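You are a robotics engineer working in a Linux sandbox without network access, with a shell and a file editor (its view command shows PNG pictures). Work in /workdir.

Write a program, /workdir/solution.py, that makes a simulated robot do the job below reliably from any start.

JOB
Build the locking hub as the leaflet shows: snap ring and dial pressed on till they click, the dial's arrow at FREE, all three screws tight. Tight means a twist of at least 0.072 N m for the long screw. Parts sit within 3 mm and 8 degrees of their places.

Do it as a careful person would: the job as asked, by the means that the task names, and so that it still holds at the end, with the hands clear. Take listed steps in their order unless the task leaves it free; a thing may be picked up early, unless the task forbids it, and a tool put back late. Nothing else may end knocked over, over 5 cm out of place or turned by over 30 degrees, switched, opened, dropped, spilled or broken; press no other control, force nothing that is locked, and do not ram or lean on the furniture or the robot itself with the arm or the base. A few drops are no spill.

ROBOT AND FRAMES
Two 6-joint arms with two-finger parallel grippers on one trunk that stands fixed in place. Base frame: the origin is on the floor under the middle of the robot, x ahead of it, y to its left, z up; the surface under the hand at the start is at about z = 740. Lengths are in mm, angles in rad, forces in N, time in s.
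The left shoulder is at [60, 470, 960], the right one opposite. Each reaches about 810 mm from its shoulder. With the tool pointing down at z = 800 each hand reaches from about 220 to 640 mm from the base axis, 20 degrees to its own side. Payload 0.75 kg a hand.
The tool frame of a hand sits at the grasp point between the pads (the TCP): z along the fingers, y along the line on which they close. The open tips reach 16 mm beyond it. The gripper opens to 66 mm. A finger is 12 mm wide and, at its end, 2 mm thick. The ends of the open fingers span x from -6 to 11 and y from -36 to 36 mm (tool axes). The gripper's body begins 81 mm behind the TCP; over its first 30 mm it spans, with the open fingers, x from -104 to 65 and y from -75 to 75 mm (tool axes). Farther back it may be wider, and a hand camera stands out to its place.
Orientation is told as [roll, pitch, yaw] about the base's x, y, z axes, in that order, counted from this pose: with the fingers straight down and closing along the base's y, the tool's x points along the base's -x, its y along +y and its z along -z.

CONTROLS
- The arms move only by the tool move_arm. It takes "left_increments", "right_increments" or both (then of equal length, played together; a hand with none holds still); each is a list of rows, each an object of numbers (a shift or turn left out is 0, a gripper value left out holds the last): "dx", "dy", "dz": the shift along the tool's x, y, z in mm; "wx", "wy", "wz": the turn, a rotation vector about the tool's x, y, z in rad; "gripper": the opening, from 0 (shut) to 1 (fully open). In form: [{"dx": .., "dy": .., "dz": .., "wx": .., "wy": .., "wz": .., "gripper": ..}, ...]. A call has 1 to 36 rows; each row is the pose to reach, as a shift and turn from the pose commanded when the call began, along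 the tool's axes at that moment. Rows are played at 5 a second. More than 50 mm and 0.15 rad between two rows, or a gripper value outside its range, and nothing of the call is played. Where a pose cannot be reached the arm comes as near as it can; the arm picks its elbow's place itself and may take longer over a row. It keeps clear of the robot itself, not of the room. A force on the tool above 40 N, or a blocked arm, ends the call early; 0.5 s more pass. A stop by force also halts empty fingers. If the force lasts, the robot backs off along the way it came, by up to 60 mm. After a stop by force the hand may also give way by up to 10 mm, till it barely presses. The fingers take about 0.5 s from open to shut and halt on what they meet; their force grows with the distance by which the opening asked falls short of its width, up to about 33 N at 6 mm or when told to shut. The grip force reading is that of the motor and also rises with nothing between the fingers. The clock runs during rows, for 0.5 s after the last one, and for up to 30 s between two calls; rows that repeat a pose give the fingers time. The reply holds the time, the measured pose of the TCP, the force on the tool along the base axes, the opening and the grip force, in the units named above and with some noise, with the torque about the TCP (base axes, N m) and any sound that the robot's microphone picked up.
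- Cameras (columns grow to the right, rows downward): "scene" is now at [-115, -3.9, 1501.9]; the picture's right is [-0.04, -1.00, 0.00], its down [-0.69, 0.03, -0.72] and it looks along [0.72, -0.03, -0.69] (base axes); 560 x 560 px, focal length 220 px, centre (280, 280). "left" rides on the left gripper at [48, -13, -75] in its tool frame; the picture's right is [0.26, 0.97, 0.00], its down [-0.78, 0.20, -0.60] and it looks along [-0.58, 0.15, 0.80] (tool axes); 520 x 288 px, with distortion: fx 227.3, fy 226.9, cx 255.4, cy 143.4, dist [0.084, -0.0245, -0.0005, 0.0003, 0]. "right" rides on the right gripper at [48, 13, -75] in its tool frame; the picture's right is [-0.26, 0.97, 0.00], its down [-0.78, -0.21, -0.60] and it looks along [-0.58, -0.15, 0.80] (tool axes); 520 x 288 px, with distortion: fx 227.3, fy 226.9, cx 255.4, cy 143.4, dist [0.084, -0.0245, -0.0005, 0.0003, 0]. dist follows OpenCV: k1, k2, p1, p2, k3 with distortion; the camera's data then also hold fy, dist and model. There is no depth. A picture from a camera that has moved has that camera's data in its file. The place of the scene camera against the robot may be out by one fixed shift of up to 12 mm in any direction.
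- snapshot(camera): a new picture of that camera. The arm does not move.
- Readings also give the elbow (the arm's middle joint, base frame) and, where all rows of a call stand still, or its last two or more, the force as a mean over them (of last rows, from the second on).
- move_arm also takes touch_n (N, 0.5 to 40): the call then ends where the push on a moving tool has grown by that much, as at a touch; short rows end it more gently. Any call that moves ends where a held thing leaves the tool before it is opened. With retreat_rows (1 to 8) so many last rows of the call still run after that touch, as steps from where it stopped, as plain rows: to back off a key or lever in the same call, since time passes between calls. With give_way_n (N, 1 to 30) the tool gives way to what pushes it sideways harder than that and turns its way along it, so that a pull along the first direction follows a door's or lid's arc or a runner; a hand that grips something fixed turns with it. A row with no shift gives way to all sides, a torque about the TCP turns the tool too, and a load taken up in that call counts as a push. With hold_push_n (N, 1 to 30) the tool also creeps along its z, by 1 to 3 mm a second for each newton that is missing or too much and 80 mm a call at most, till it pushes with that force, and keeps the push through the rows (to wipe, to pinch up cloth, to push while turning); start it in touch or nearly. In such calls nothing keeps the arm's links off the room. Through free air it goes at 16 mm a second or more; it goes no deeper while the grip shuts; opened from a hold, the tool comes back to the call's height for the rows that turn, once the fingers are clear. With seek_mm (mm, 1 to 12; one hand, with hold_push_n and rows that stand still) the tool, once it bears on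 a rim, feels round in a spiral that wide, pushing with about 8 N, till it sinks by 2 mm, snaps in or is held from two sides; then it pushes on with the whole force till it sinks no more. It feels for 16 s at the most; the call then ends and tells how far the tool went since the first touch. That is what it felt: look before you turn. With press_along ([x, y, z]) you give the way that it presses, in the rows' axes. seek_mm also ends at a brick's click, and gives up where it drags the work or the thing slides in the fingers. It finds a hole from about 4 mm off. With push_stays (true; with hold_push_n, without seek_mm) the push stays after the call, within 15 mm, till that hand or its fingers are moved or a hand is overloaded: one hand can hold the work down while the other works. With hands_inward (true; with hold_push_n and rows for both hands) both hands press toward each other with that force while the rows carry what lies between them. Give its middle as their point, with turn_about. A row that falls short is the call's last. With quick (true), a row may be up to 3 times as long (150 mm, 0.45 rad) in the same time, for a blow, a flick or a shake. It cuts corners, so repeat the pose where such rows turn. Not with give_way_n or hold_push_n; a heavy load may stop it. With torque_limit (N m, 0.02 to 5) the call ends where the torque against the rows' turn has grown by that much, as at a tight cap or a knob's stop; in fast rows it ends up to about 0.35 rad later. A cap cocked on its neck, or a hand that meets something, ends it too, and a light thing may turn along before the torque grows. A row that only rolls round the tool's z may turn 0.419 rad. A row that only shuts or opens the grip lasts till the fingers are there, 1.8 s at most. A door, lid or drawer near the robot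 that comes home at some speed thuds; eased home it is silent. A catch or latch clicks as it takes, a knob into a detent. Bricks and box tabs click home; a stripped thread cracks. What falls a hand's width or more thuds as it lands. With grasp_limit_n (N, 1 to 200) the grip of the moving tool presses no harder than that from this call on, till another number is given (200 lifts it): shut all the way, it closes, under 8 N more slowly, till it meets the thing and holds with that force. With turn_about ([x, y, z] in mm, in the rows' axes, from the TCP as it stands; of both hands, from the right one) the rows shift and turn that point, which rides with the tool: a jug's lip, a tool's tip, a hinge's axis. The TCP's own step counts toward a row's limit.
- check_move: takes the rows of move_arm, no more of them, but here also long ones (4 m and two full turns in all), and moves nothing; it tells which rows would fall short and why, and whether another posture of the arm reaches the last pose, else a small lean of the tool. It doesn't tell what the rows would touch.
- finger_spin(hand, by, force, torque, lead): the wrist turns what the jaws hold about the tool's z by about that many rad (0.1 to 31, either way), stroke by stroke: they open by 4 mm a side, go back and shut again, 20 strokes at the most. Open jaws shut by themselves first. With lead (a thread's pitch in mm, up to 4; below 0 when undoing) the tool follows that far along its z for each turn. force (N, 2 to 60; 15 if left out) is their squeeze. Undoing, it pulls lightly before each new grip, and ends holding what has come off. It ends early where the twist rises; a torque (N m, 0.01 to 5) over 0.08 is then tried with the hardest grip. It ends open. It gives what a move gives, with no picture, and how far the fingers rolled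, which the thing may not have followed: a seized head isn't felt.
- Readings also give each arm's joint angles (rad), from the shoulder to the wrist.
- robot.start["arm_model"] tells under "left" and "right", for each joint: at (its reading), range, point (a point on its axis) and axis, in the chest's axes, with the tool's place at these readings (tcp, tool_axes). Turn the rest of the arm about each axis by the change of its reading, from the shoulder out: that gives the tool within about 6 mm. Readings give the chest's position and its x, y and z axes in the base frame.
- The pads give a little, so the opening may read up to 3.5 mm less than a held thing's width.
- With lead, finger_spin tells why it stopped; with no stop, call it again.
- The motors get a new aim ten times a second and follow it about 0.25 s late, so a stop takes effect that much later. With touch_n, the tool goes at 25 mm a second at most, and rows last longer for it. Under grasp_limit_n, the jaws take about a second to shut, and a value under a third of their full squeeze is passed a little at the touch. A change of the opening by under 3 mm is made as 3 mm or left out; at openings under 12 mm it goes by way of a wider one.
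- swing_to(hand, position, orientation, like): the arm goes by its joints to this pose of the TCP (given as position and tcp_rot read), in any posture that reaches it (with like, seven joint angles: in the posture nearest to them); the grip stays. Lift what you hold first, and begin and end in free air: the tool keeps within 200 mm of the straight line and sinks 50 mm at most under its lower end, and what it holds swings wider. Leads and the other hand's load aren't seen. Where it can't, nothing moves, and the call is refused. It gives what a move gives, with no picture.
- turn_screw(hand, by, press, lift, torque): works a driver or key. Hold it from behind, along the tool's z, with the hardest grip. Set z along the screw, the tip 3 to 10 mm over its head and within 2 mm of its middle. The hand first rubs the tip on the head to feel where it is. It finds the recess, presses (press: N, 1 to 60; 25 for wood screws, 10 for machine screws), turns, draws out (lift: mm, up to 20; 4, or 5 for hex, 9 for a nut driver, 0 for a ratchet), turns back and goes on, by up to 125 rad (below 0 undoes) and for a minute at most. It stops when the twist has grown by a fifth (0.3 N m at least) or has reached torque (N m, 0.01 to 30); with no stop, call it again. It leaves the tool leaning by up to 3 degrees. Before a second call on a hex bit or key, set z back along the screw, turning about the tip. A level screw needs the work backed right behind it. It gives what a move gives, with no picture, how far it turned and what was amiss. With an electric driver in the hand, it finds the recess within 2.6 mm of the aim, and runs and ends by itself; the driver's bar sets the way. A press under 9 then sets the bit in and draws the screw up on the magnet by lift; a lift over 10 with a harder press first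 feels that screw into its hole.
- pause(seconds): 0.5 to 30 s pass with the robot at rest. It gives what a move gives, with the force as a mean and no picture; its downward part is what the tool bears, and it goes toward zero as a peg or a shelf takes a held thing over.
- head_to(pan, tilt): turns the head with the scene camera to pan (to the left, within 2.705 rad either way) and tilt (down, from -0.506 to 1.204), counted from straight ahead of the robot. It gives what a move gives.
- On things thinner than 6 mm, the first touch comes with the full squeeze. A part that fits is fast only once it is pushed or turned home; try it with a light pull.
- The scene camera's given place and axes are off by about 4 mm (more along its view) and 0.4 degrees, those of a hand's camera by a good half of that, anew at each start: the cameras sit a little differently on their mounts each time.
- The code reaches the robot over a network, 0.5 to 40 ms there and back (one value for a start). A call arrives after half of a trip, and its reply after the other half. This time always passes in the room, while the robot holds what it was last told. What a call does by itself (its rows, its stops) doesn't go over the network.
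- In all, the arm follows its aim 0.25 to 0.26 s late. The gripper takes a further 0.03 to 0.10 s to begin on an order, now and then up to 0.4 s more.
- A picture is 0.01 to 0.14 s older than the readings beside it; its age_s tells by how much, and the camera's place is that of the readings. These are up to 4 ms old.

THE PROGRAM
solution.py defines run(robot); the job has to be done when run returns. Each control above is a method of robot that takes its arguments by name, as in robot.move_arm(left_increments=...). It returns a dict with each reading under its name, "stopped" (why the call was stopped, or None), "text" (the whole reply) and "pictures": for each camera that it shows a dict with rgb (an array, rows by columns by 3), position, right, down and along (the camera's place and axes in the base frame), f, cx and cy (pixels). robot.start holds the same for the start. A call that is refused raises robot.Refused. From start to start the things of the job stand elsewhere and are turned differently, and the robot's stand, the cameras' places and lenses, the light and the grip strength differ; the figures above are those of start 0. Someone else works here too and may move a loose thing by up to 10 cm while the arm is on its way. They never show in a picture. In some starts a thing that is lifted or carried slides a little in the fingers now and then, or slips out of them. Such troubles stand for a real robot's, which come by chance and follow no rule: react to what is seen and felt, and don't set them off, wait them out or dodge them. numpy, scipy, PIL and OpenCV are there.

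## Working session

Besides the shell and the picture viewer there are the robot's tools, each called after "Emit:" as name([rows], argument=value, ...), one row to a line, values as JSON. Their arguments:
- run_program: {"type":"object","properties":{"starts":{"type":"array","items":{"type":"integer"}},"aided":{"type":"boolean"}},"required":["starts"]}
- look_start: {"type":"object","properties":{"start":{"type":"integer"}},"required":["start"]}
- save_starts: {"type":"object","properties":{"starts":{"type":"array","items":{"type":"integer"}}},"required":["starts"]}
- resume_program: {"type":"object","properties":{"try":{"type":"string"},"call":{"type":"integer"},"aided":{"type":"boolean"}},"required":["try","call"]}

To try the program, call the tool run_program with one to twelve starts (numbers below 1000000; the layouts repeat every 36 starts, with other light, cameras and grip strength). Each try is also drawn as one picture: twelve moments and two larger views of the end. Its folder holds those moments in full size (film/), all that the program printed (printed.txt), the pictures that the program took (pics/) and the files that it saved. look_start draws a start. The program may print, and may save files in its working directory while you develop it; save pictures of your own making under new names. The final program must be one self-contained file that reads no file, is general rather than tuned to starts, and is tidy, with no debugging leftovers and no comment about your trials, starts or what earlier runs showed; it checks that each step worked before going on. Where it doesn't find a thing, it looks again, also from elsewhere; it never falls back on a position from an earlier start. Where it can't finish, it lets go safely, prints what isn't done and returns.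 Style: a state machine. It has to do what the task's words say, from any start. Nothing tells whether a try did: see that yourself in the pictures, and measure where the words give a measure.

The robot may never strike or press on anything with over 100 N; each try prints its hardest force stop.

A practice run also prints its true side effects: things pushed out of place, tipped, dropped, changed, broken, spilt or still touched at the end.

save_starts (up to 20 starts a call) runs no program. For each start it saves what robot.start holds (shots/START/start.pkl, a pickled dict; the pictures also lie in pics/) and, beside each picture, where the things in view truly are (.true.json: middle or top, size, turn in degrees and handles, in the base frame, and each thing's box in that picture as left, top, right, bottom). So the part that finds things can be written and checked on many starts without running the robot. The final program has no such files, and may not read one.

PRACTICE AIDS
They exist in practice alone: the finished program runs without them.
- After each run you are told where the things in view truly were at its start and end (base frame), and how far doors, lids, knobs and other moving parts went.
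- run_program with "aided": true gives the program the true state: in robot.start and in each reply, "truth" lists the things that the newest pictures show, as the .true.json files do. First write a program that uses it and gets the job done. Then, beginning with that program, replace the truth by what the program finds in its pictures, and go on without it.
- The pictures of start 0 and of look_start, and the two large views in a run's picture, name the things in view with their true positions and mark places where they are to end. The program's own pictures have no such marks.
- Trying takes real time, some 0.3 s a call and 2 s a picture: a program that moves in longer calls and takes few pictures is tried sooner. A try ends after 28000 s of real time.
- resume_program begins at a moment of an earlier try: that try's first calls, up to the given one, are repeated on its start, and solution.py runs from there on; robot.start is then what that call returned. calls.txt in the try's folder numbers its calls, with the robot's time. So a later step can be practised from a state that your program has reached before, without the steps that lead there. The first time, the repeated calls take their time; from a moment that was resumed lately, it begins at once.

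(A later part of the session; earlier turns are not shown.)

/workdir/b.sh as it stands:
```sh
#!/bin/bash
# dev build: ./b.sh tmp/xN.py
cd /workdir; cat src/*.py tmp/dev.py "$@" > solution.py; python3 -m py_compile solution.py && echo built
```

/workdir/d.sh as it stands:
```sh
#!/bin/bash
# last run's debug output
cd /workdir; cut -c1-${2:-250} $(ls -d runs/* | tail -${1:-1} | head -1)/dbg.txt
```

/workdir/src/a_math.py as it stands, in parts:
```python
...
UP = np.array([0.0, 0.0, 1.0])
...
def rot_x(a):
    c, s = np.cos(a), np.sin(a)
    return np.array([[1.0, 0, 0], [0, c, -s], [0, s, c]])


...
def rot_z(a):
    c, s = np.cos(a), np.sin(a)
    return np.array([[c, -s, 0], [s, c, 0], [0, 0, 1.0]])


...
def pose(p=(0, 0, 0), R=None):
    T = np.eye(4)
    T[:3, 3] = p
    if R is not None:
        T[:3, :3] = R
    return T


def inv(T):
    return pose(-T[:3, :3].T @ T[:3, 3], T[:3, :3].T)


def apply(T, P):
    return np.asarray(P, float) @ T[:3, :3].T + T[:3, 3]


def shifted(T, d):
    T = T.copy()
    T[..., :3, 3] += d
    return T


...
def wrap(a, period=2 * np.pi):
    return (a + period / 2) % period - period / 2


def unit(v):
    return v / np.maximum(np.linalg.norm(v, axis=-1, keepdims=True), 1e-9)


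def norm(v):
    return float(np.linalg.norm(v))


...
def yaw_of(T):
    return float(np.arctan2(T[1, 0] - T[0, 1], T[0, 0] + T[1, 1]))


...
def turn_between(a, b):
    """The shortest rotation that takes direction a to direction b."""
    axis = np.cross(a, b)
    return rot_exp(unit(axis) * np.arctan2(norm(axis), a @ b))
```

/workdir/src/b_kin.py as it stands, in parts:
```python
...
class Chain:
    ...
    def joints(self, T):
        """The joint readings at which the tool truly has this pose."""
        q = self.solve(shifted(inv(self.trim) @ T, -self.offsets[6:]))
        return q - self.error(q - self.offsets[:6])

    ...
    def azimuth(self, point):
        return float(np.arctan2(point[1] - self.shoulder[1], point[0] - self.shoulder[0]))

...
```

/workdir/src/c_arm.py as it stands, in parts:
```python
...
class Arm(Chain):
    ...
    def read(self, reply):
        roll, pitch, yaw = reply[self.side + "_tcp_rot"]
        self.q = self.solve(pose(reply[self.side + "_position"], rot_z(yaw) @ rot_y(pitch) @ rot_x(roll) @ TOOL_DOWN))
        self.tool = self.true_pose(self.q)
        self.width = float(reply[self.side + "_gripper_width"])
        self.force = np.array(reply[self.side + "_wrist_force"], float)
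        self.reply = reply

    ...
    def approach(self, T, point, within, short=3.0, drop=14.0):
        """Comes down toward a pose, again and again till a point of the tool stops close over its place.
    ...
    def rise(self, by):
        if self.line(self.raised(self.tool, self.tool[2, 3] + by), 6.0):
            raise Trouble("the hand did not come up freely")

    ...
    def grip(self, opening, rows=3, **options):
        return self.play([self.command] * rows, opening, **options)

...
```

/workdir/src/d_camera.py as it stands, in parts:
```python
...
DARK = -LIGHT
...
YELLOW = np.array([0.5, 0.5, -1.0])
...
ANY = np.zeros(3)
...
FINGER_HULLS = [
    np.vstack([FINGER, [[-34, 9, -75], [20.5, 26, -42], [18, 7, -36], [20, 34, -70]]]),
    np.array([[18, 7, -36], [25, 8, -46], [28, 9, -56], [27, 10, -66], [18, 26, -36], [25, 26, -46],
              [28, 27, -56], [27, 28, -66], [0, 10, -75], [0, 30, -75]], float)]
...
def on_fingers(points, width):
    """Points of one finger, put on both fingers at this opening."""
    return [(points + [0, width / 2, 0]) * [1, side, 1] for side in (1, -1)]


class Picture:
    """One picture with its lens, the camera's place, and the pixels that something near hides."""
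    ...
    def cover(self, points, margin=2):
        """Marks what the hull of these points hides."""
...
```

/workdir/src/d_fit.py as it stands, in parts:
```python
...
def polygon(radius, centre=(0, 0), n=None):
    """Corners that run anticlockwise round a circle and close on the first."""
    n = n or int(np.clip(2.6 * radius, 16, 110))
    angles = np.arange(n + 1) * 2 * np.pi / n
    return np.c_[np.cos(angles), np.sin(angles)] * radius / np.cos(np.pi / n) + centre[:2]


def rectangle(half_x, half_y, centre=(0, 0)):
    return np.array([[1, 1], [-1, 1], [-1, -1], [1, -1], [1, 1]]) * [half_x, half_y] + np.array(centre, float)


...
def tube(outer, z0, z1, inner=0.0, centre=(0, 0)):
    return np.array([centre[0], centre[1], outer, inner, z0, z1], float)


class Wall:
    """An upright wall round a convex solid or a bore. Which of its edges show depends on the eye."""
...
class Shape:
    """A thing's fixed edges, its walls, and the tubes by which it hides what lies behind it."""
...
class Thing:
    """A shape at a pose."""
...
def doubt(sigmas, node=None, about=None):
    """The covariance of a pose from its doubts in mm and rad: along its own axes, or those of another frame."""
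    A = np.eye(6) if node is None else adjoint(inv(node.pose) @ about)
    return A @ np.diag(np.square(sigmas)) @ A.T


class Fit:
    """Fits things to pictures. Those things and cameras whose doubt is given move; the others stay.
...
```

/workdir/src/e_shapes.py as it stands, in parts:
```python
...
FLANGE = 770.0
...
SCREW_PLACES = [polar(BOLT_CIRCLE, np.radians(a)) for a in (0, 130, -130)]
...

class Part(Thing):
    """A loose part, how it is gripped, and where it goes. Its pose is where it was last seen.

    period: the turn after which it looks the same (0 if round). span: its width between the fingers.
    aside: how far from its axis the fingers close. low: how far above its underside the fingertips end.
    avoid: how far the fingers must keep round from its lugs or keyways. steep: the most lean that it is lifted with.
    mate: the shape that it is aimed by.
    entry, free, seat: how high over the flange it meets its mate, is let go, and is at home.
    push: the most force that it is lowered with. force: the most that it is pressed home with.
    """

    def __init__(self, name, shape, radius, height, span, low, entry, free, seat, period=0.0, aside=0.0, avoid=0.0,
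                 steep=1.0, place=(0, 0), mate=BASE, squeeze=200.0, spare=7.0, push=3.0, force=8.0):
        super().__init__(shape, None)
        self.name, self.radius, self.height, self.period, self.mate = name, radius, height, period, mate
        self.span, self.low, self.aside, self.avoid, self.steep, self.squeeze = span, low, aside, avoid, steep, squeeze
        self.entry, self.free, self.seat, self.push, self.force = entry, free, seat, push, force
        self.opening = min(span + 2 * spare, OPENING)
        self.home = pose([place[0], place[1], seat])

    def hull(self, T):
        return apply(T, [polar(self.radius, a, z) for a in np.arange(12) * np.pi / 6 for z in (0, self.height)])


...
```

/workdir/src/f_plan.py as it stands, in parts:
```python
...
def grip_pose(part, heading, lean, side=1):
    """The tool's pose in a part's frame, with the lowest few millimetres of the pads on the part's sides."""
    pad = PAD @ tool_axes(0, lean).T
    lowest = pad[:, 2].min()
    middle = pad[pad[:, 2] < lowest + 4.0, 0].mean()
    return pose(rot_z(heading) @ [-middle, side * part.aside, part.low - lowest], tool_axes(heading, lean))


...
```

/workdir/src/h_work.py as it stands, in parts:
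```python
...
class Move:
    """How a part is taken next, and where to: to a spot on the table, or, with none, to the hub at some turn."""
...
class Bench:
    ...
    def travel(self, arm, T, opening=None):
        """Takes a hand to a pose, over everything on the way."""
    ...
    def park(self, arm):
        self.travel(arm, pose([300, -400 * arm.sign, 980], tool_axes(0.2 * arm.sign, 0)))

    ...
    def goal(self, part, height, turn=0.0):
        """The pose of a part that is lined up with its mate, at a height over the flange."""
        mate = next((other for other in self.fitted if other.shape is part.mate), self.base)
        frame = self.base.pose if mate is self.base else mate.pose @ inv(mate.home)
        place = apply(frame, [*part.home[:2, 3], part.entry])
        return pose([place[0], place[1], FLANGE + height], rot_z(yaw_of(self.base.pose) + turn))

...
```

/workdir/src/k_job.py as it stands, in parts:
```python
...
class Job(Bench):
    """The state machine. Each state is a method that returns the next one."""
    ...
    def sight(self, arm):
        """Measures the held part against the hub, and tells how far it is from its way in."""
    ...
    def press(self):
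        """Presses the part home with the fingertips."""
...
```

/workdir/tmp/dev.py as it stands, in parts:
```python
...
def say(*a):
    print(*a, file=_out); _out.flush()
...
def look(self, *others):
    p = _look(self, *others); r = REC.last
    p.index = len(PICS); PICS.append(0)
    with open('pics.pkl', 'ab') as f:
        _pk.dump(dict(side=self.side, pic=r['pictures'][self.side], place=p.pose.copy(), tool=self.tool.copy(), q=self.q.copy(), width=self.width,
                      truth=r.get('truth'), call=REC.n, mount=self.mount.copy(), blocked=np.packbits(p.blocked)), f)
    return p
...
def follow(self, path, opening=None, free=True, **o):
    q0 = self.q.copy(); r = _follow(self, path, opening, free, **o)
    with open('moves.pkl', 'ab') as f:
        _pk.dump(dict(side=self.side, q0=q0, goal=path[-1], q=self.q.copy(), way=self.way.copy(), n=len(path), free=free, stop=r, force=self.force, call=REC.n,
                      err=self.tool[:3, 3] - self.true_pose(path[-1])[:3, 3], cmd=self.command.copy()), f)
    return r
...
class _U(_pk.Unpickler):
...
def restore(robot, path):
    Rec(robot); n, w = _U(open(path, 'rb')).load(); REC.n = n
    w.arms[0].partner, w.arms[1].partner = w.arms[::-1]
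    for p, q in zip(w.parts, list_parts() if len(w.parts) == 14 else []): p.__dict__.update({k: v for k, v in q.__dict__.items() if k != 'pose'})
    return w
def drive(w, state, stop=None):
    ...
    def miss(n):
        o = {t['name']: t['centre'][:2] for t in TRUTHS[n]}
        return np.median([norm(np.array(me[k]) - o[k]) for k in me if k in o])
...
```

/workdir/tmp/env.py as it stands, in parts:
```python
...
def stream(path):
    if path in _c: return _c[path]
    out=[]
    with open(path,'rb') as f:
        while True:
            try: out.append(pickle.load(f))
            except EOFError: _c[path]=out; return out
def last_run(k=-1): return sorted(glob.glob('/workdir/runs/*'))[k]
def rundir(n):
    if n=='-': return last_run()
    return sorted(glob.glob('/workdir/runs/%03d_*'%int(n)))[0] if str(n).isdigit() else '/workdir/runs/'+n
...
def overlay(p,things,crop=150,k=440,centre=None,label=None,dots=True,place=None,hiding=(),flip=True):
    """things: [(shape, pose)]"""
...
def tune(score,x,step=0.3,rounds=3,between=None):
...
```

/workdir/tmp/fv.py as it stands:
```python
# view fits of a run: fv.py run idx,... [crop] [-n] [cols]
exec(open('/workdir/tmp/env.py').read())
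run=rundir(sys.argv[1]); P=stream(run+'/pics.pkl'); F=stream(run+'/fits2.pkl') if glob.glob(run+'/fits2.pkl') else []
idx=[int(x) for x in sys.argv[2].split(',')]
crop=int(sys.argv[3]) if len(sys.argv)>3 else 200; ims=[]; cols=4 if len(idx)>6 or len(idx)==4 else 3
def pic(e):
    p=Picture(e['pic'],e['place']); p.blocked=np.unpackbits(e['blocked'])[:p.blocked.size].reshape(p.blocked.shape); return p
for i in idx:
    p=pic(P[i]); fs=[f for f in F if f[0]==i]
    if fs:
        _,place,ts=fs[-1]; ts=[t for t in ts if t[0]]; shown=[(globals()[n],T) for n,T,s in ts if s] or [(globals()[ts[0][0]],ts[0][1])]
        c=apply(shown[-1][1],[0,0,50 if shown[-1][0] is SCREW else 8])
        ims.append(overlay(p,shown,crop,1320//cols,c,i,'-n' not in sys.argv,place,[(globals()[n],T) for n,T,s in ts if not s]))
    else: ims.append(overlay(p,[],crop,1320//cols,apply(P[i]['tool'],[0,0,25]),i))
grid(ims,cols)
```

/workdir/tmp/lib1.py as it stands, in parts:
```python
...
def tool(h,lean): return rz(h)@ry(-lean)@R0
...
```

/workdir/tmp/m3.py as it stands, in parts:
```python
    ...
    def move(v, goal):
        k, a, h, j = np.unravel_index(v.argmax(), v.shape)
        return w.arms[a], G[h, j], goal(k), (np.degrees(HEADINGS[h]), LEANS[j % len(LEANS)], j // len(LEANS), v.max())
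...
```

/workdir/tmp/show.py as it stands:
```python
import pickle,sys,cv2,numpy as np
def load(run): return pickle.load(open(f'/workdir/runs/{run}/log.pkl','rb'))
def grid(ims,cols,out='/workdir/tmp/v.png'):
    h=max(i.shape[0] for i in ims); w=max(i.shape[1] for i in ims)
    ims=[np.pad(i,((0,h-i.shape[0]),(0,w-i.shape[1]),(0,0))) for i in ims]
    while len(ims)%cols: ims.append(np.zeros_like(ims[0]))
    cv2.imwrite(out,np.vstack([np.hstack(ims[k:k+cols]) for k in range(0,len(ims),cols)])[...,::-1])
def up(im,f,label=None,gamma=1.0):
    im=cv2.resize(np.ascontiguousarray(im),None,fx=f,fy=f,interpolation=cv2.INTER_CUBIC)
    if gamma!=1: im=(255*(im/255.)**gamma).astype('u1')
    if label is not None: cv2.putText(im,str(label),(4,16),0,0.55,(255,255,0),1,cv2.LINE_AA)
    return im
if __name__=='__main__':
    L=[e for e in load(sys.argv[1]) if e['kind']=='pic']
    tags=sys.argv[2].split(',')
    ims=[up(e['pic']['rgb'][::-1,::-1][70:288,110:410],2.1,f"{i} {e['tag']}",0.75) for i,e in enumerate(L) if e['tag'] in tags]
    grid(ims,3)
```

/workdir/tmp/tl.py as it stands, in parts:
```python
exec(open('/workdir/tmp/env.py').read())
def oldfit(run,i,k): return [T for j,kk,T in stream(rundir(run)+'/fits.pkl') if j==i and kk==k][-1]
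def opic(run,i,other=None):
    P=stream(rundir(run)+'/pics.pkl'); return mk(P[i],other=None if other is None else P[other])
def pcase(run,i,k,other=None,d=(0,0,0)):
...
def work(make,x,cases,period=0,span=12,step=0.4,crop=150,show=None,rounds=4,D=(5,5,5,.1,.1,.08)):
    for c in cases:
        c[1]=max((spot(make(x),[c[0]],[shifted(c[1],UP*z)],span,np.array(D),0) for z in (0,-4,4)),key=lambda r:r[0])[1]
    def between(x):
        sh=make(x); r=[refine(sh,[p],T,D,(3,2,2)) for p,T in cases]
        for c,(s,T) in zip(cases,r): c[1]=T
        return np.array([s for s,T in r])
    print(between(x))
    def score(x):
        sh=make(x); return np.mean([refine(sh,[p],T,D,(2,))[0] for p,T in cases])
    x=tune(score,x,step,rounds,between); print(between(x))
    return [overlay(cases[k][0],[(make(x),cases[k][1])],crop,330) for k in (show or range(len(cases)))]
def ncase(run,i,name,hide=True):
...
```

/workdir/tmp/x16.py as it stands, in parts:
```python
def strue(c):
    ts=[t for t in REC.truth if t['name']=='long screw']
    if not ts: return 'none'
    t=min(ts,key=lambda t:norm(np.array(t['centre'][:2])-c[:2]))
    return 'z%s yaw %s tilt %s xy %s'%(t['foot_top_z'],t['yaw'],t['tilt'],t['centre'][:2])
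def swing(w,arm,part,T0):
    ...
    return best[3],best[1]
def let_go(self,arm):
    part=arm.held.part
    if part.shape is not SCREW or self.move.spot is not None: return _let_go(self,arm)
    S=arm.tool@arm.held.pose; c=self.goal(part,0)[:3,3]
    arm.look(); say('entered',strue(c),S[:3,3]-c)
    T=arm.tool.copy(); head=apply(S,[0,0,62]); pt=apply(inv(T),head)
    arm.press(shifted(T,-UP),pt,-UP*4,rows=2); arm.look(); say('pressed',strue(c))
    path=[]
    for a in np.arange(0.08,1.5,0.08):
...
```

View /workdir/tmp/v.png

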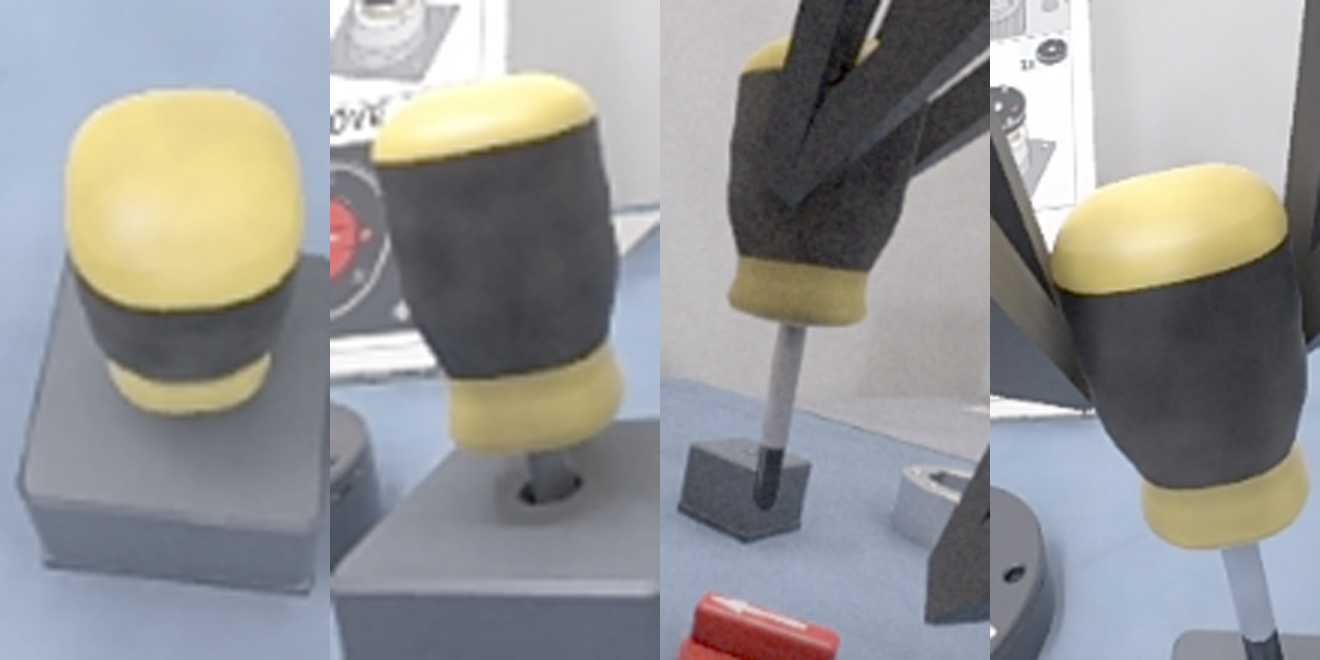

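```bash
cd /workdir && cat > /tmp/t2.py <<'E'
exec(open('/workdir/tmp/tl.py').read())
P=stream(rundir('041')+'/pics.pkl')
def squircle(a,b,p,n=48):
    t=np.arange(n+1)*2*np.pi/n; r=(abs(np.cos(t)/a)**p+abs(np.sin(t)/b)**p)**(-1/p)
    return np.c_[np.cos(t),np.sin(t)]*r[:,None]
def make(x):
    a,b,p,z1,z2,zc,c,z3,z4,cn,ct,rs=x
    return Shape(walls=[Wall(polygon(rs),3,z3,ANY,top=False,foot=False),Wall(squircle(c,c,2.3),z3,z3+4,YELLOW,0.8,top=False),
        Wall(squircle(cn,cn,2.3),z4,z4+3,DARK,0,top=False),
        Wall(squircle(a,b,p/2),z1,z2,DARK,0,foot=False,top=False),Wall(squircle(a-ct,b-ct,p/2),z2,zc,YELLOW,0.0)],
        tubes=[tube(c-2,z3+.5,z1),tube(min(a,b)-1.2,z1,zc-.5)])
def case(i):
    e=P[i]; p=Picture(e['pic'],e['place']); p.blocked=np.unpackbits(e['blocked'])[:p.blocked.size].reshape(p.blocked.shape)
    t=[t for t in e['truth'] if 'stubby' in t['name']][0]; ya,ti=np.radians([t['yaw'],90-t['tilt']])
    ax=np.array([-np.cos(ya)*np.sin(ti),-np.sin(ya)*np.sin(ti),np.cos(ti)])
    return [p,pose(np.array(t['handles'][0])-ax*74,turn_between(UP,ax)@rot_z(0.0 if i<18 else 0.35 if i<21 else 0.35))]
cases=[case(i) for i in (10,11,12,13,14,16,17,20,22)]
x=[16.3,16.3,5.6,64,88,92,14,40,50,12.8,0.5,3]
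ims=work(make,x,cases,span=14,D=(4,4,4,.06,.06,.2),crop=200,rounds=4,step=0.6)
import inspect
for c in cases: print(c[1][:3,3],c[1][:3,2],np.degrees(yaw_of(c[1])))
pickle.dump([c[1] for c in cases],open('/tmp/dposes.pkl','wb'))
E
sed -i 's/return \[overlay(cases\[k\]\[0\],\[(make(x),cases\[k\]\[1\])\],crop,330) for/return [overlay(cases[k][0],[(make(x),cases[k][1])],crop,330,apply(cases[k][1],[0,0,MID])) for/; s/^def oldfit/MID=8\ndef oldfit/' tmp/tl.py; sed -i 's/^P=stream(rundir/MID=55\nP=stream(rundir/' /tmp/t2.py; echo 'grid(ims[1:9],4)' >> /tmp/t2.py; time python3 /tmp/t2.py
```

```text
[0.64 0.71 0.62 0.52 0.53 0.67 0.48 0.42 0.67]
dims [17.09 16.3   5.94 64.   89.03 90.84 15.33 39.95 51.5  12.44  0.23  3.27] score 0.755
[0.85 0.81 0.73 0.72 0.57 0.87 0.69 0.86 0.67]
[ 539.21 -295.28  742.27] [-0.05 -0.01  1.  ] 8.963977455400448
[ 543.36 -293.82  742.74] [-0.08 -0.02  1.  ] 9.443752061735584
[ 547.32 -303.6   744.13] [-0.09  0.06  0.99] 13.149275061807682
[ 541.62 -279.81  744.21] [-0.05 -0.12  0.99] 7.151747098615444
[ 550.12 -287.17  743.59] [ 0.01 -0.02  1.  ] -6.507840242861475
[ 542.36 -296.14  744.65] [-0.07 -0.01  1.  ] 10.211090116750533
[ 544.28 -297.19  746.25] [-0.09 -0.01  1.  ] 11.750575817975642
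[ 542.62 -293.28  797.3 ] [-0.11  0.03  0.99] 11.668740294042575
[ 412.47 -136.85  822.78] [-0.08  0.17  0.98] 21.792587761282473
real	0m12.033s
user	0m11.877s
sys	0m0.234s
```

View /workdir/tmp/v.png

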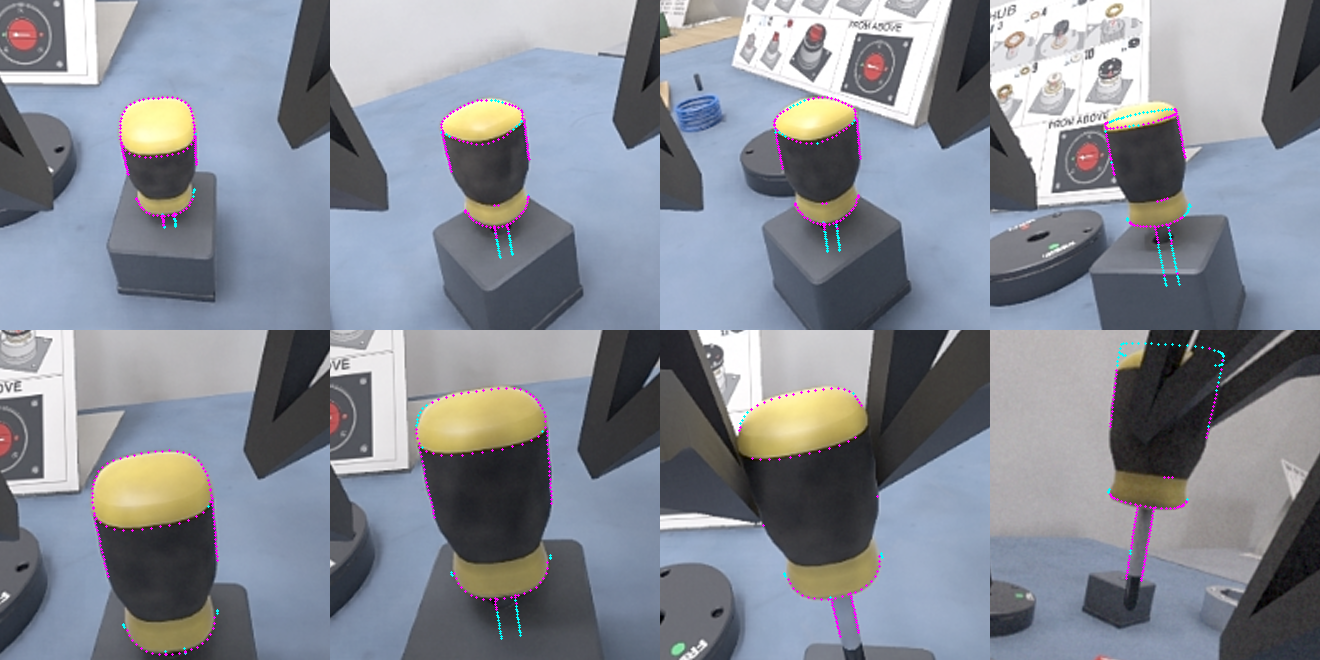

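```bash
cd /workdir && cat >> tmp/tl.py <<'E'
def group_work(make,x,groups,step=0.5,rounds=4,cam=(1.5,1.5,1.5,.006,.006,.006),D=(4,4,4,.06,.06,.2),crop=200):
    """groups: [pictures, pose, hiding]"""
    S=[{} for g in groups]; TH=[Thing(None,g[1]) for g in groups]
    def run(x,reaches,keep):
        sh=make(x); out=[]
        for g,s,t in zip(groups,S,TH):
            t.shape=sh; d={t:doubt(D)}; d.update({p:doubt(cam,p,t.pose) for p in g[0]})
            f=Fit([t],g[0],d,reaches,s,hiding=g[2]); out+=[f.score(p) for p in g[0]]
            if keep: s.update(f.poses); t.pose=f.poses[t]
        return np.array(out)
    run(x,(12,8,5,3),True); print(run(x,(5,3,2),True))
    x=tune(lambda x:run(x,(2,),False).mean(),x,step,rounds,lambda x:run(x,(3,2,2),True)); print(run(x,(2,),True))
    for t in TH: print(t.pose[:3,3],t.pose[:3,2],np.degrees(yaw_of(t.pose)))
    return [overlay(p,[(t.shape,t.pose)],crop,330,apply(t.pose,[0,0,MID]),place=s[p],hiding=[(h.shape,h.pose) for h in g[2]]) for g,s,t in zip(groups,S,TH) for p in g[0]]
E
cat > /tmp/t2.py <<'E'
exec(open('/workdir/tmp/tl.py').read())
MID=55
P=stream(rundir('041')+'/pics.pkl')
def squircle(a,p,n=48):
    t=np.arange(n+1)*2*np.pi/n; r=a*(abs(np.cos(t))**p+abs(np.sin(t))**p)**(-1/p)
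    return np.c_[np.cos(t),np.sin(t)]*r[:,None]
def make(x):
    a,p,z1,z2,zc,c,z3,z4,cn,ct,rs,pc,zt=x
    return Shape(walls=[Wall(polygon(rs),zt,z3,ANY,top=False,foot=False),Wall(squircle(c,pc/2),z3,z3+4,YELLOW,0.8,top=False),
        Wall(squircle(cn,pc/2),z4,z4+2.5,0.5*DARK-YELLOW,0,top=False),
        Wall(squircle(a,p/2),z1,z2,DARK,0,foot=False,top=False),Wall(squircle(a,p/2),z2,z2+2.1,YELLOW,0.0,top=False),Wall(squircle(a-ct,p/2),zc-2.1,zc,YELLOW,0.0,foot=False)],
        tubes=[tube(c-2,z3+.5,z1),tube(a-1.2,z1,zc-2.5)])
def pic(i):
    e=P[i]; p=Picture(e['pic'],e['place']); p.blocked=np.unpackbits(e['blocked'])[:p.blocked.size].reshape(p.blocked.shape); return p
holder=Thing(Shape(tubes=[tube(24,0,41)]),pose([534,-296,741]))
p22=pic(22)
for H in FINGER_HULLS:
    for V in on_fingers(H,P[21]['width']): p22.cover(apply(P[21]['tool'],V))
groups=[[[pic(i) for i in (10,11,12,13,14,15,16,17)],pose([535,-296,747],rot_z(.1)),[holder]],[[pic(21),p22],pose([408,-132,817],rot_x(-.1)@rot_z(.3)),[]]]
ims=group_work(make,[16.2,5.9,64,86,92.5,14,40,50,12.4,3,3,5,4],groups)
grid([ims[k] for k in (0,2,3,4,6,7,8,9)],4)
E
time python3 /tmp/t2.py
```

```text
[0.5  0.7  0.67 0.57 0.51 0.75 0.61 0.62 0.3  0.69]
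dims [16.61  5.38 64.62 86.78 91.8  13.28 41.3  53.21 12.29  0.66  3.    6.36  3.89] score 0.766
[0.8  0.86 0.88 0.69 0.65 0.95 0.84 0.77 0.39 0.83]
[ 536.66 -296.31  744.98] [-0.  0.  1.] 9.342449453242658
[ 409.94 -133.22  818.94] [-0.05  0.13  0.99] 3.6712790664325143
real	0m15.769s
user	0m15.700s
sys	0m0.107s
```

View /workdir/tmp/v.png

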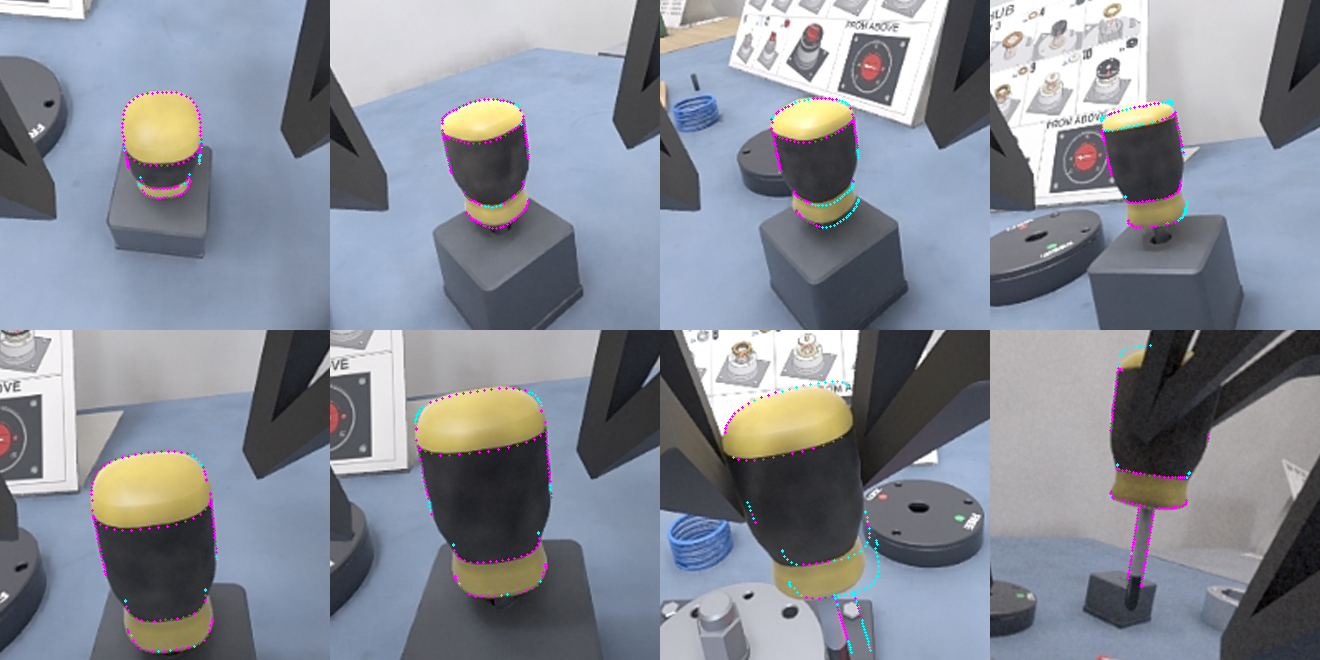

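```bash
cd /workdir && python3 - <<'E'
s=open('src/d_fit.py').read()
s=s.replace('''def rectangle(''','''def rounded_square(half, power=2.7):
    corners = unit(polygon(18.0))
    return corners * half / (abs(corners) ** power).sum(1, keepdims=True) ** (1 / power)


def rectangle(''',1)
open('src/d_fit.py','w').write(s)
s=open('src/e_shapes.py').read()
s=s.replace('''

class Part(Thing):''','''
DRIVER = Shape(walls=[Wall(polygon(2.95), 4, 43.5, ANY, foot=False, top=False),
                      Wall(rounded_square(13.1, 3.0), 43.5, 47.5, YELLOW, 0.8, top=False),
                      Wall(rounded_square(12.1, 3.0), 55.1, 57.6, 0.5 * DARK - YELLOW, 0.0, top=False),
                      Wall(rounded_square(16.3), 66.3, 88, DARK, foot=False, top=False),
                      Wall(rounded_square(16.3), 88, 90.1, YELLOW, 0.0, top=False),
                      Wall(rounded_square(15.6), 90.9, 93, YELLOW, 0.0, foot=False)],
               tubes=[tube(11.2, 44, 66), tube(15.1, 66, 90.5), tube(2.3, 4, 43)])


class Part(Thing):''',1)
open('src/e_shapes.py','w').write(s)
s=open('tmp/x16.py').read()
head=s[:s.index('def let_go')]
open('tmp/x19.py','w').write(head+'''
def dtrue():
    ts=[t for t in REC.truth if 'stubby' in t['name']]
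    return 'drv z%s yaw %s tilt %s h %s'%(ts[0]['foot_top_z'],ts[0]['yaw'],ts[0]['tilt'],ts[0]['handles']) if ts else ''
def let_go(self,arm):
    c=self.goal(self.part,0)[:3,3]; tip=arm.held.pose[:3,3]; part=self.part
    def at(turn,z): return self.goal(part,z,turn)@inv(arm.held.pose)
    turn=self.move.turn; z=58+arm.miss(at(turn,58),tip)[2]
    for k in range(16):
        st=arm.press(at(turn,z-1),tip,-UP*8,rows=3,torque_limit=0.15 if k<13 else 0.4) if k else arm.press(at(turn,z-1),tip,-UP*8,rows=2)
        m=arm.miss(at(turn,58),tip); z=58+m[2]; tq=arm.reply[arm.side+'_ft_torque']
        arm.partner.look(arm); t1=strue(c); t2=dtrue(); arm.look()
        say(k,'turn %.0f'%np.degrees(turn),'lag %.1f'%np.degrees(wrap(yaw_of(arm.tool@arm.held.pose)-turn)),'m',np.round(m,1),'F',np.round(arm.force),'tq',tq,'w',arm.width,t1,t2,'STOP' if st else '')
        turn-=0.14
    arm.rise(20); self.sight(arm)
    raise SystemExit
Job.let_go=let_go
def run(robot):
    layout=1 if robot.start['left_position'][1]>60 else 12
    self=restore(robot,'/workdir/runs/038_start%d/ck_t.pkl'%layout); arm=self.move.arm; part=self.part
    c=self.goal(part,0)[:3,3]
    part.low=60.5; T0=pose([c[0],c[1],FLANGE-6])
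    Ts,lean=swing(self,arm,part,T0); Q=[arm.joints(T) for T in Ts]; pt=apply(inv(Ts[0]),T0[:3,3]+UP*62)
    self.travel(arm,shifted(Ts[0],UP*25),17)
    way=arm.approach(Ts[0],pt,1.0,4.0); arm.follow([way(2),way(0)])
    for k in range(17 if layout==1 else 27):
        arm.grip(0,1,grasp_limit_n=200); arm.follow(Q[2::2],free=False); arm.grip(17,1); arm.follow(Q[::-1][2::2]+[Q[0]])
    arm.look(); say(strue(c)); arm.rise(25); part.pose=T0; self.fitted.append(part); self.park(arm); mark_point(self,'u')
    drive_it(self)
def drive_it(self):
    t=self.fx['stubby screwdriver']; h=t['handles'][0]
    self.fixtures=[f for f in self.fixtures if not (f[6]>830 and norm(f[:2]-h[:2])<20)]
    d=self.part=Part('stubby screwdriver',DRIVER,18,95,32.2,68,58,56,55,period=np.pi/2,place=SCREW_PLACES[0],push=6.0); d.pose=pose([h[0]+4,h[1],743],rot_z(.1)); self.parts.append(d)
    arm=self.arms[1]; self.clicked=False
    self.stands=lambda part:[Thing(Shape(tubes=[tube(24,0,41)]),pose([h[0]+4,h[1],741]))]
    self.lift=lambda part:45.0
    self.move=Move(2,arm,grip_pose(d,0.0,0.66),arm.azimuth(self.goal(d,0)[:3,3])+1.0)
    global mark_point
    mark_point=lambda *a:None
    try: drive(self,self.pick)
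    except SystemExit: pass
''')
E
./b.sh tmp/x19.py
```

```text
built
```

Emit:
resume_program(try="038_start12", call=59, aided=true)

```text
start 12: the program ran to its end; ended at 459 s after 191 calls; force stops 0; side effects: hub driver is still touched; picture: runs/042_start12/film.png
truly, at the start (base frame, mm): dowel pin middle [606.0, 134.0, 753.0], turned 151.0 degrees; dowel pin middle [474.0, 257.0, 753.0], turned -101.0 degrees; bronze thrust washer middle [302.0, 151.0, 766.0], turned -67.0 degrees; drive gear middle [433.0, 78.0, 758.0], turned 132.0 degrees; return spring middle [561.0, 0.0, 753.0], turned 172.0 degrees; hub body middle [446.0, -413.0, 757.0], turned -24.0 degrees; clutch ring middle [315.0, -227.0, 747.0], turned 52.0 degrees; nylon cam middle [340.0, -537.0, 753.0], turned -172.0 degrees; hub cover middle [583.0, -175.0, 750.0], turned 58.0 degrees; snap ring middle [324.0, 85.0, 767.0], turned -67.0 degrees; long screw middle [543.0, 183.0, 784.0], turned -105.0 degrees; long screw middle [533.0, 145.0, 784.0], turned -105.0 degrees; long screw middle [523.0, 106.0, 784.0], turned -105.0 degrees; hub dial middle [426.0, -176.0, 752.0], turned -157.0 degrees; gear board middle [338.0, 156.0, 753.0], turned -67.0 degrees; stubby screwdriver middle [531.0, -299.0, 794.0], turned -97.0 degrees
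truly, at the end (base frame, mm): dowel pin middle [606.0, 134.0, 753.0], turned 151.0 degrees; dowel pin middle [474.0, 257.0, 753.0], turned -101.0 degrees; bronze thrust washer middle [302.0, 151.0, 766.0], turned -67.0 degrees; drive gear middle [433.0, 78.0, 758.0], turned 132.0 degrees; return spring middle [561.0, 0.0, 753.0], turned 172.0 degrees; hub body middle [446.0, -413.0, 757.0], turned -24.0 degrees; clutch ring middle [315.0, -227.0, 747.0], turned 52.0 degrees; nylon cam middle [340.0, -537.0, 753.0], turned -172.0 degrees; hub cover middle [583.0, -175.0, 750.0], turned 58.0 degrees; long screw middle [543.0, 183.0, 784.0], turned -105.0 degrees; long screw middle [533.0, 145.0, 784.0], turned -105.0 degrees; long screw middle [483.0, -65.0, 796.0], turned -69.0 degrees; hub dial middle [426.0, -176.0, 752.0], turned -157.0 degrees; stubby screwdriver middle [476.0, -52.0, 918.0], turned 36.0 degrees; gear board middle [338.0, 156.0, 753.0], turned -67.0 degrees; long screw holder middle [533.0, 145.0, 766.0], turned -105.0 degrees
```

```bash
cd /workdir && ./d.sh 1 260
```

```text
swing lean 0.72 span 82.50592249883861
   approach 1 [-0.18 -0.23 -0.88]
z[764.0, 828.0] yaw -71.0 tilt 0 xy [483.0, -65.0]
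== u call 175 t 397 real 439
  first pic 1 score 0.88 [ 0.6 -0.7  1.1  0.2  0.2  7.9] TRUE 531 -299 z745..843 yaw -7 tilt 84
  second pic 2 score [0.88 0.89] [-0.1  0.2 -0.8  0.3  0.   1.1] [ 535.5  -296.42  743.4 ]
   approach 1 [ 0.22 -0.39 -0.13]
  miss [-1.29  0.46 -0.49]
  width 30.9 force 32.6
  hand pics [3] part [0.66] hub [] w 30.9 slid [ 2.6 -0.6  4.4 -0.4  0.9 -0.7]
  post left [ 66.26   0.8    0.75 200.  ]
  hub left pic 4 score 0.81 [ 0.84  0.36  0.05 -0.18 -0.69  0.14]
  calibrated 12 rms 1.30 [-0.43  0.22  0.13  2.57  0.06  1.68  4.04  1.61  5.5 ] [-1.54  0.17  0.16  4.68  5.13 -1.92 12.51 -1.93  4.46] [447. -65.]
  hand pics [5, 6] part [0.66 0.72] hub [0.  0.7] w 30.9 slid [-1.8  0.2  0.9  0.1  0.2 -1.9]
    off [-4.9 -0.4 68.5 -0.   0.6 -2.1] cams [ 0.1 -1.7  0.4  0.1 -0.  -0.1] [ 0.8 -1.2  1.2 -0.1  0.   0. ] TRUE 487 -69 z838..936 yaw 86 tilt 83
   approach 3 [-0.19 -0.16 -0.49]
    stroke [ 0.3   0.04 -1.44]
  hand pics [7, 8] part [0.71 0.64] hub [0.   0.78] w 30.9 slid [ 0.8 -0.  -0.2  0.2 -0.2 -0.9]
    off [ 0.1 -0.6 55.7  0.4 -0.2 -0.9] cams [ 0.4 -0.8 -0.6  0.   0.1 -0. ] [-0.6  0.8 -0.9  0.  -0.   0. ] TRUE 487 -64 z826..925 yaw 93 tilt 84
0 turn 101 lag -0.6 m [ 0.5  0.1 -3.7] F [-5. -4.  8.] tq [0.15, 0.0, -0.06] w 30.9 z[764.0, 828.0] yaw -71.0 tilt 0 xy [483.0, -65.0] drv z[825.0, 923.0] yaw 2.0 tilt 84 h [[483.0, -65.0, 900.0]] 
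1 turn 93 lag -0.1 m [ 0.8  1.5 -3.8] F [ 5.  3. 12.] tq [-0.07, 0.28, 0.12] w 30.9 z[764.0, 828.0] yaw -71.0 tilt 0 xy [483.0, -65.0] drv z[825.0, 923.0] yaw -13.0 tilt 84 h [[483.0, -64.0, 900.0]] 
2 turn 85 lag -0.0 m [ 1.1  2.2 -3.7] F [ 4.  3. 12.] tq [0.0, 0.27, 0.11] w 30.9 z[764.0, 828.0] yaw -71.0 tilt 0 xy [483.0, -65.0] drv z[825.0, 923.0] yaw -24.0 tilt 84 h [[484.0, -63.0, 900.0]] 
3 turn 77 lag -0.2 m [ 1.7  2.  -3.6] F [5. 2. 9.] tq [0.04, 0.22, 0.04] w 30.9 z[764.0, 828.0] yaw -71.0 tilt 0 xy [483.0, -65.0] drv z[825.0, 923.0] yaw -33.0 tilt 84 h [[484.0, -63.0, 900.0]] 
4 turn 69 lag -0.2 m [ 2.1  1.8 -3.8] F [ 5.  2. 10.] tq [0.11, 0.18, 0.05] w 30.9 z[764.0, 828.0] yaw -71.0 tilt 0 xy [483.0, -65.0] drv z[825.0, 923.0] yaw -41.0 tilt 83 h [[484.0, -63.0, 900.0]] 
5 turn 61 lag -0.1 m [ 2.8  1.9 -3.6] F [ 4.  2. 11.] tq [-0.12, 0.24, 0.1] w 30.9 z[764.0, 828.0] yaw -71.0 tilt 0 xy [483.0, -65.0] drv z[825.0, 923.0] yaw -52.0 tilt 83 h [[484.0, -63.0, 900.0]] 
6 turn 53 lag -0.4 m [ 3.2  1.2 -3.5] F [ 6.  3. 10.] tq [0.01, 0.18, -0.02] w 30.9 z[764.0, 828.0] yaw -71.0 tilt 0 xy [483.0, -65.0] drv z[825.0, 924.0] yaw -62.0 tilt 83 h [[485.0, -63.0, 900.0]] 
7 turn 45 lag -0.3 m [ 3.7  0.5 -3.7] F [ 5.  4. 10.] tq [0.06, 0.04, -0.08] w 30.9 z[764.0, 828.0] yaw -71.0 tilt 0 xy [483.0, -65.0] drv z[825.0, 924.0] yaw -68.0 tilt 83 h [[485.0, -64.0, 900.0]] 
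8 turn 37 lag -1.0 m [ 4.  -0.7 -3.5] F [ 3.  2. 10.] tq [0.05, 0.17, -0.05] w 30.9 z[764.0, 828.0] yaw -71.0 tilt 0 xy [483.0, -65.0] drv z[825.0, 924.0] yaw -74.0 tilt 83 h [[484.0, -64.0, 900.0]] 
9 turn 29 lag -0.3 m [ 2.3 -1.8 -3.3] F [-0. -1.  7.] tq [0.42, -0.14, 0.09] w 30.9 z[764.0, 828.0] yaw -71.0 tilt 0 xy [483.0, -65.0] drv z[825.0, 923.0] yaw -68.0 tilt 84 h [[483.0, -65.0, 900.0]] 
10 turn 21 lag 7.6 m [ 1.9 -2.2 -3.3] F [-2. -4.  8.] tq [0.36, -0.14, 0.04] w 30.9 z[764.0, 828.0] yaw -71.0 tilt 0 xy [483.0, -65.0] drv z[825.0, 923.0] yaw -67.0 tilt 84 h [[482.0, -65.0, 900.0]] 
11 turn 13 lag 15.7 m [ 1.7 -2.2 -3.3] F [-2. -2.  7.] tq [0.26, -0.08, 0.01] w 30.9 z[764.0, 828.0] yaw -71.0 tilt 0 xy [483.0, -65.0] drv z[825.0, 923.0] yaw -66.0 tilt 84 h [[482.0, -65.0, 900.0]] 
12 turn 5 lag 23.7 m [ 1.8 -2.2 -3.3] F [-2. -3.  7.] tq [0.29, -0.07, 0.0] w 30.9 z[764.0, 828.0] yaw -71.0 tilt 0 xy [483.0, -65.0] drv z[825.0, 923.0] yaw -66.0 tilt 84 h [[482.0, -65.0, 900.0]] 
13 turn -3 lag 31.8 m [ 1.8 -2.2 -3.3] F [-2. -2.  9.] tq [0.22, -0.13, 0.01] w 30.9 z[764.0, 828.0] yaw -71.0 tilt 0 xy [483.0, -65.0] drv z[825.0, 923.0] yaw -66.0 tilt 84 h [[482.0, -65.0, 900.0]] 
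14 turn -11 lag 39.8 m [ 1.8 -2.2 -3.3] F [-2. -2.  8.] tq [0.21, -0.07, -0.03] w 30.9 z[764.0, 828.0] yaw -71.0 tilt 0 xy [483.0, -65.0] drv z[825.0, 923.0] yaw -66.0 tilt 84 h [[482.0, -65.0, 900.0]] 
15 turn -19 lag 47.8 m [ 1.8 -2.1 -3.3] F [-2. -3.  8.] tq [0.19, -0.07, 0.0] w 30.9 z[764.0, 828.0] yaw -71.0 tilt 0 xy [483.0, -65.0] drv z[825.0, 923.0] yaw -67.0 tilt 83 h [[482.0, -65.0, 900.0]] 
  hand pics [41, 42] part [0.73 0.61] hub [0.  0.8] w 30.9 slid [ 2.3 -0.1 -0.1 -0.1 -1.6 -0.8]
    off [ 20.2   6.9  98.4   1.8  -5.6 -22.1] cams [ 0.3  0.2  0.  -0.   0.   0. ] [-0.1  0.3 -0.1 -0.  -0.   0. ] TRUE 476 -52 z868..967 yaw 126 tilt 87
```

```bash
cd /workdir && tail -75 runs/042_start12/calls.txt | grep -v snapshot | cut -c1-200 | head -30; python3 - <<'E'
exec(open('/workdir/tmp/env.py').read())
P=stream(last_run()+'/pics.pkl')
for e in P[8:]:
    if e['side']=='right': print(e['q'],e['tool'][:3,3])
E
python3 tmp/fv.py - 3,5,6,7,8,42 150
```

```text
176 403.6 s move_arm
178 406.5 s move_arm
180 407.5 s move_arm
181 409.6 s move_arm
182 411.7 s move_arm
183 413.0 s move_arm
184 414.3 s move_arm
185 416.4 s move_arm
187 421.5 s move_arm
188 422.6 s move_arm
189 427.5 s move_arm
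193 430.4 s move_arm
194 432.6 s move_arm
195 434.7 s move_arm
196 436.8 s move_arm
197 438.1 s move_arm
200 439.6 s move_arm
203 441.2 s move_arm
206 442.4 s move_arm
209 443.5 s move_arm
212 444.7 s move_arm
215 446.0 s move_arm
218 447.1 s move_arm
221 448.5 s move_arm
224 449.7 s move_arm
227 451.0 s move_arm
230 451.9 s move_arm
233 452.9 s move_arm
236 453.9 s move_arm
239 454.9 s move_arm
[ 0.58  0.71  1.16  0.67  1.1  -1.49] [487.39 -72.99 905.61]
[ 0.59  0.66  1.26  0.69  0.97 -1.42] [486.87 -72.3  905.43]
[ 0.61  0.61  1.36  0.69  0.84 -1.32] [486.03 -71.78 905.52]
[ 0.63  0.56  1.44  0.67  0.71 -1.19] [485.3  -71.9  905.62]
[ 0.66  0.52  1.51  0.62  0.58 -1.04] [484.01 -71.64 905.45]
[ 0.7   0.49  1.55  0.53  0.48 -0.83] [483.96 -71.08 905.66]
[ 0.73  0.47  1.59  0.35  0.4  -0.54] [483.24 -70.94 905.8 ]
[ 0.77  0.46  1.61  0.1   0.34 -0.18] [482.49 -70.97 905.52]
[ 0.82  0.46  1.61 -0.21  0.34  0.26] [482.21 -71.18 905.82]
[ 0.85  0.47  1.6  -0.44  0.39  0.6 ] [479.81 -71.31 905.97]
[ 0.86  0.47  1.6  -0.44  0.4   0.6 ] [479.62 -71.29 905.99]
[ 0.86  0.47  1.6  -0.44  0.4   0.6 ] [479.48 -71.26 905.99]
[ 0.86  0.47  1.6  -0.44  0.4   0.6 ] [479.58 -71.26 905.99]
[ 0.86  0.47  1.6  -0.44  0.4   0.6 ] [479.58 -71.26 905.99]
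[ 0.86  0.47  1.6  -0.44  0.4   0.6 ] [479.58 -71.26 905.99]
[ 0.86  0.47  1.6  -0.44  0.4   0.6 ] [479.58 -71.16 905.99]
[ 0.63  0.51  1.4   0.71  0.82 -1.2 ] [474.78 -62.78 948.86]
```

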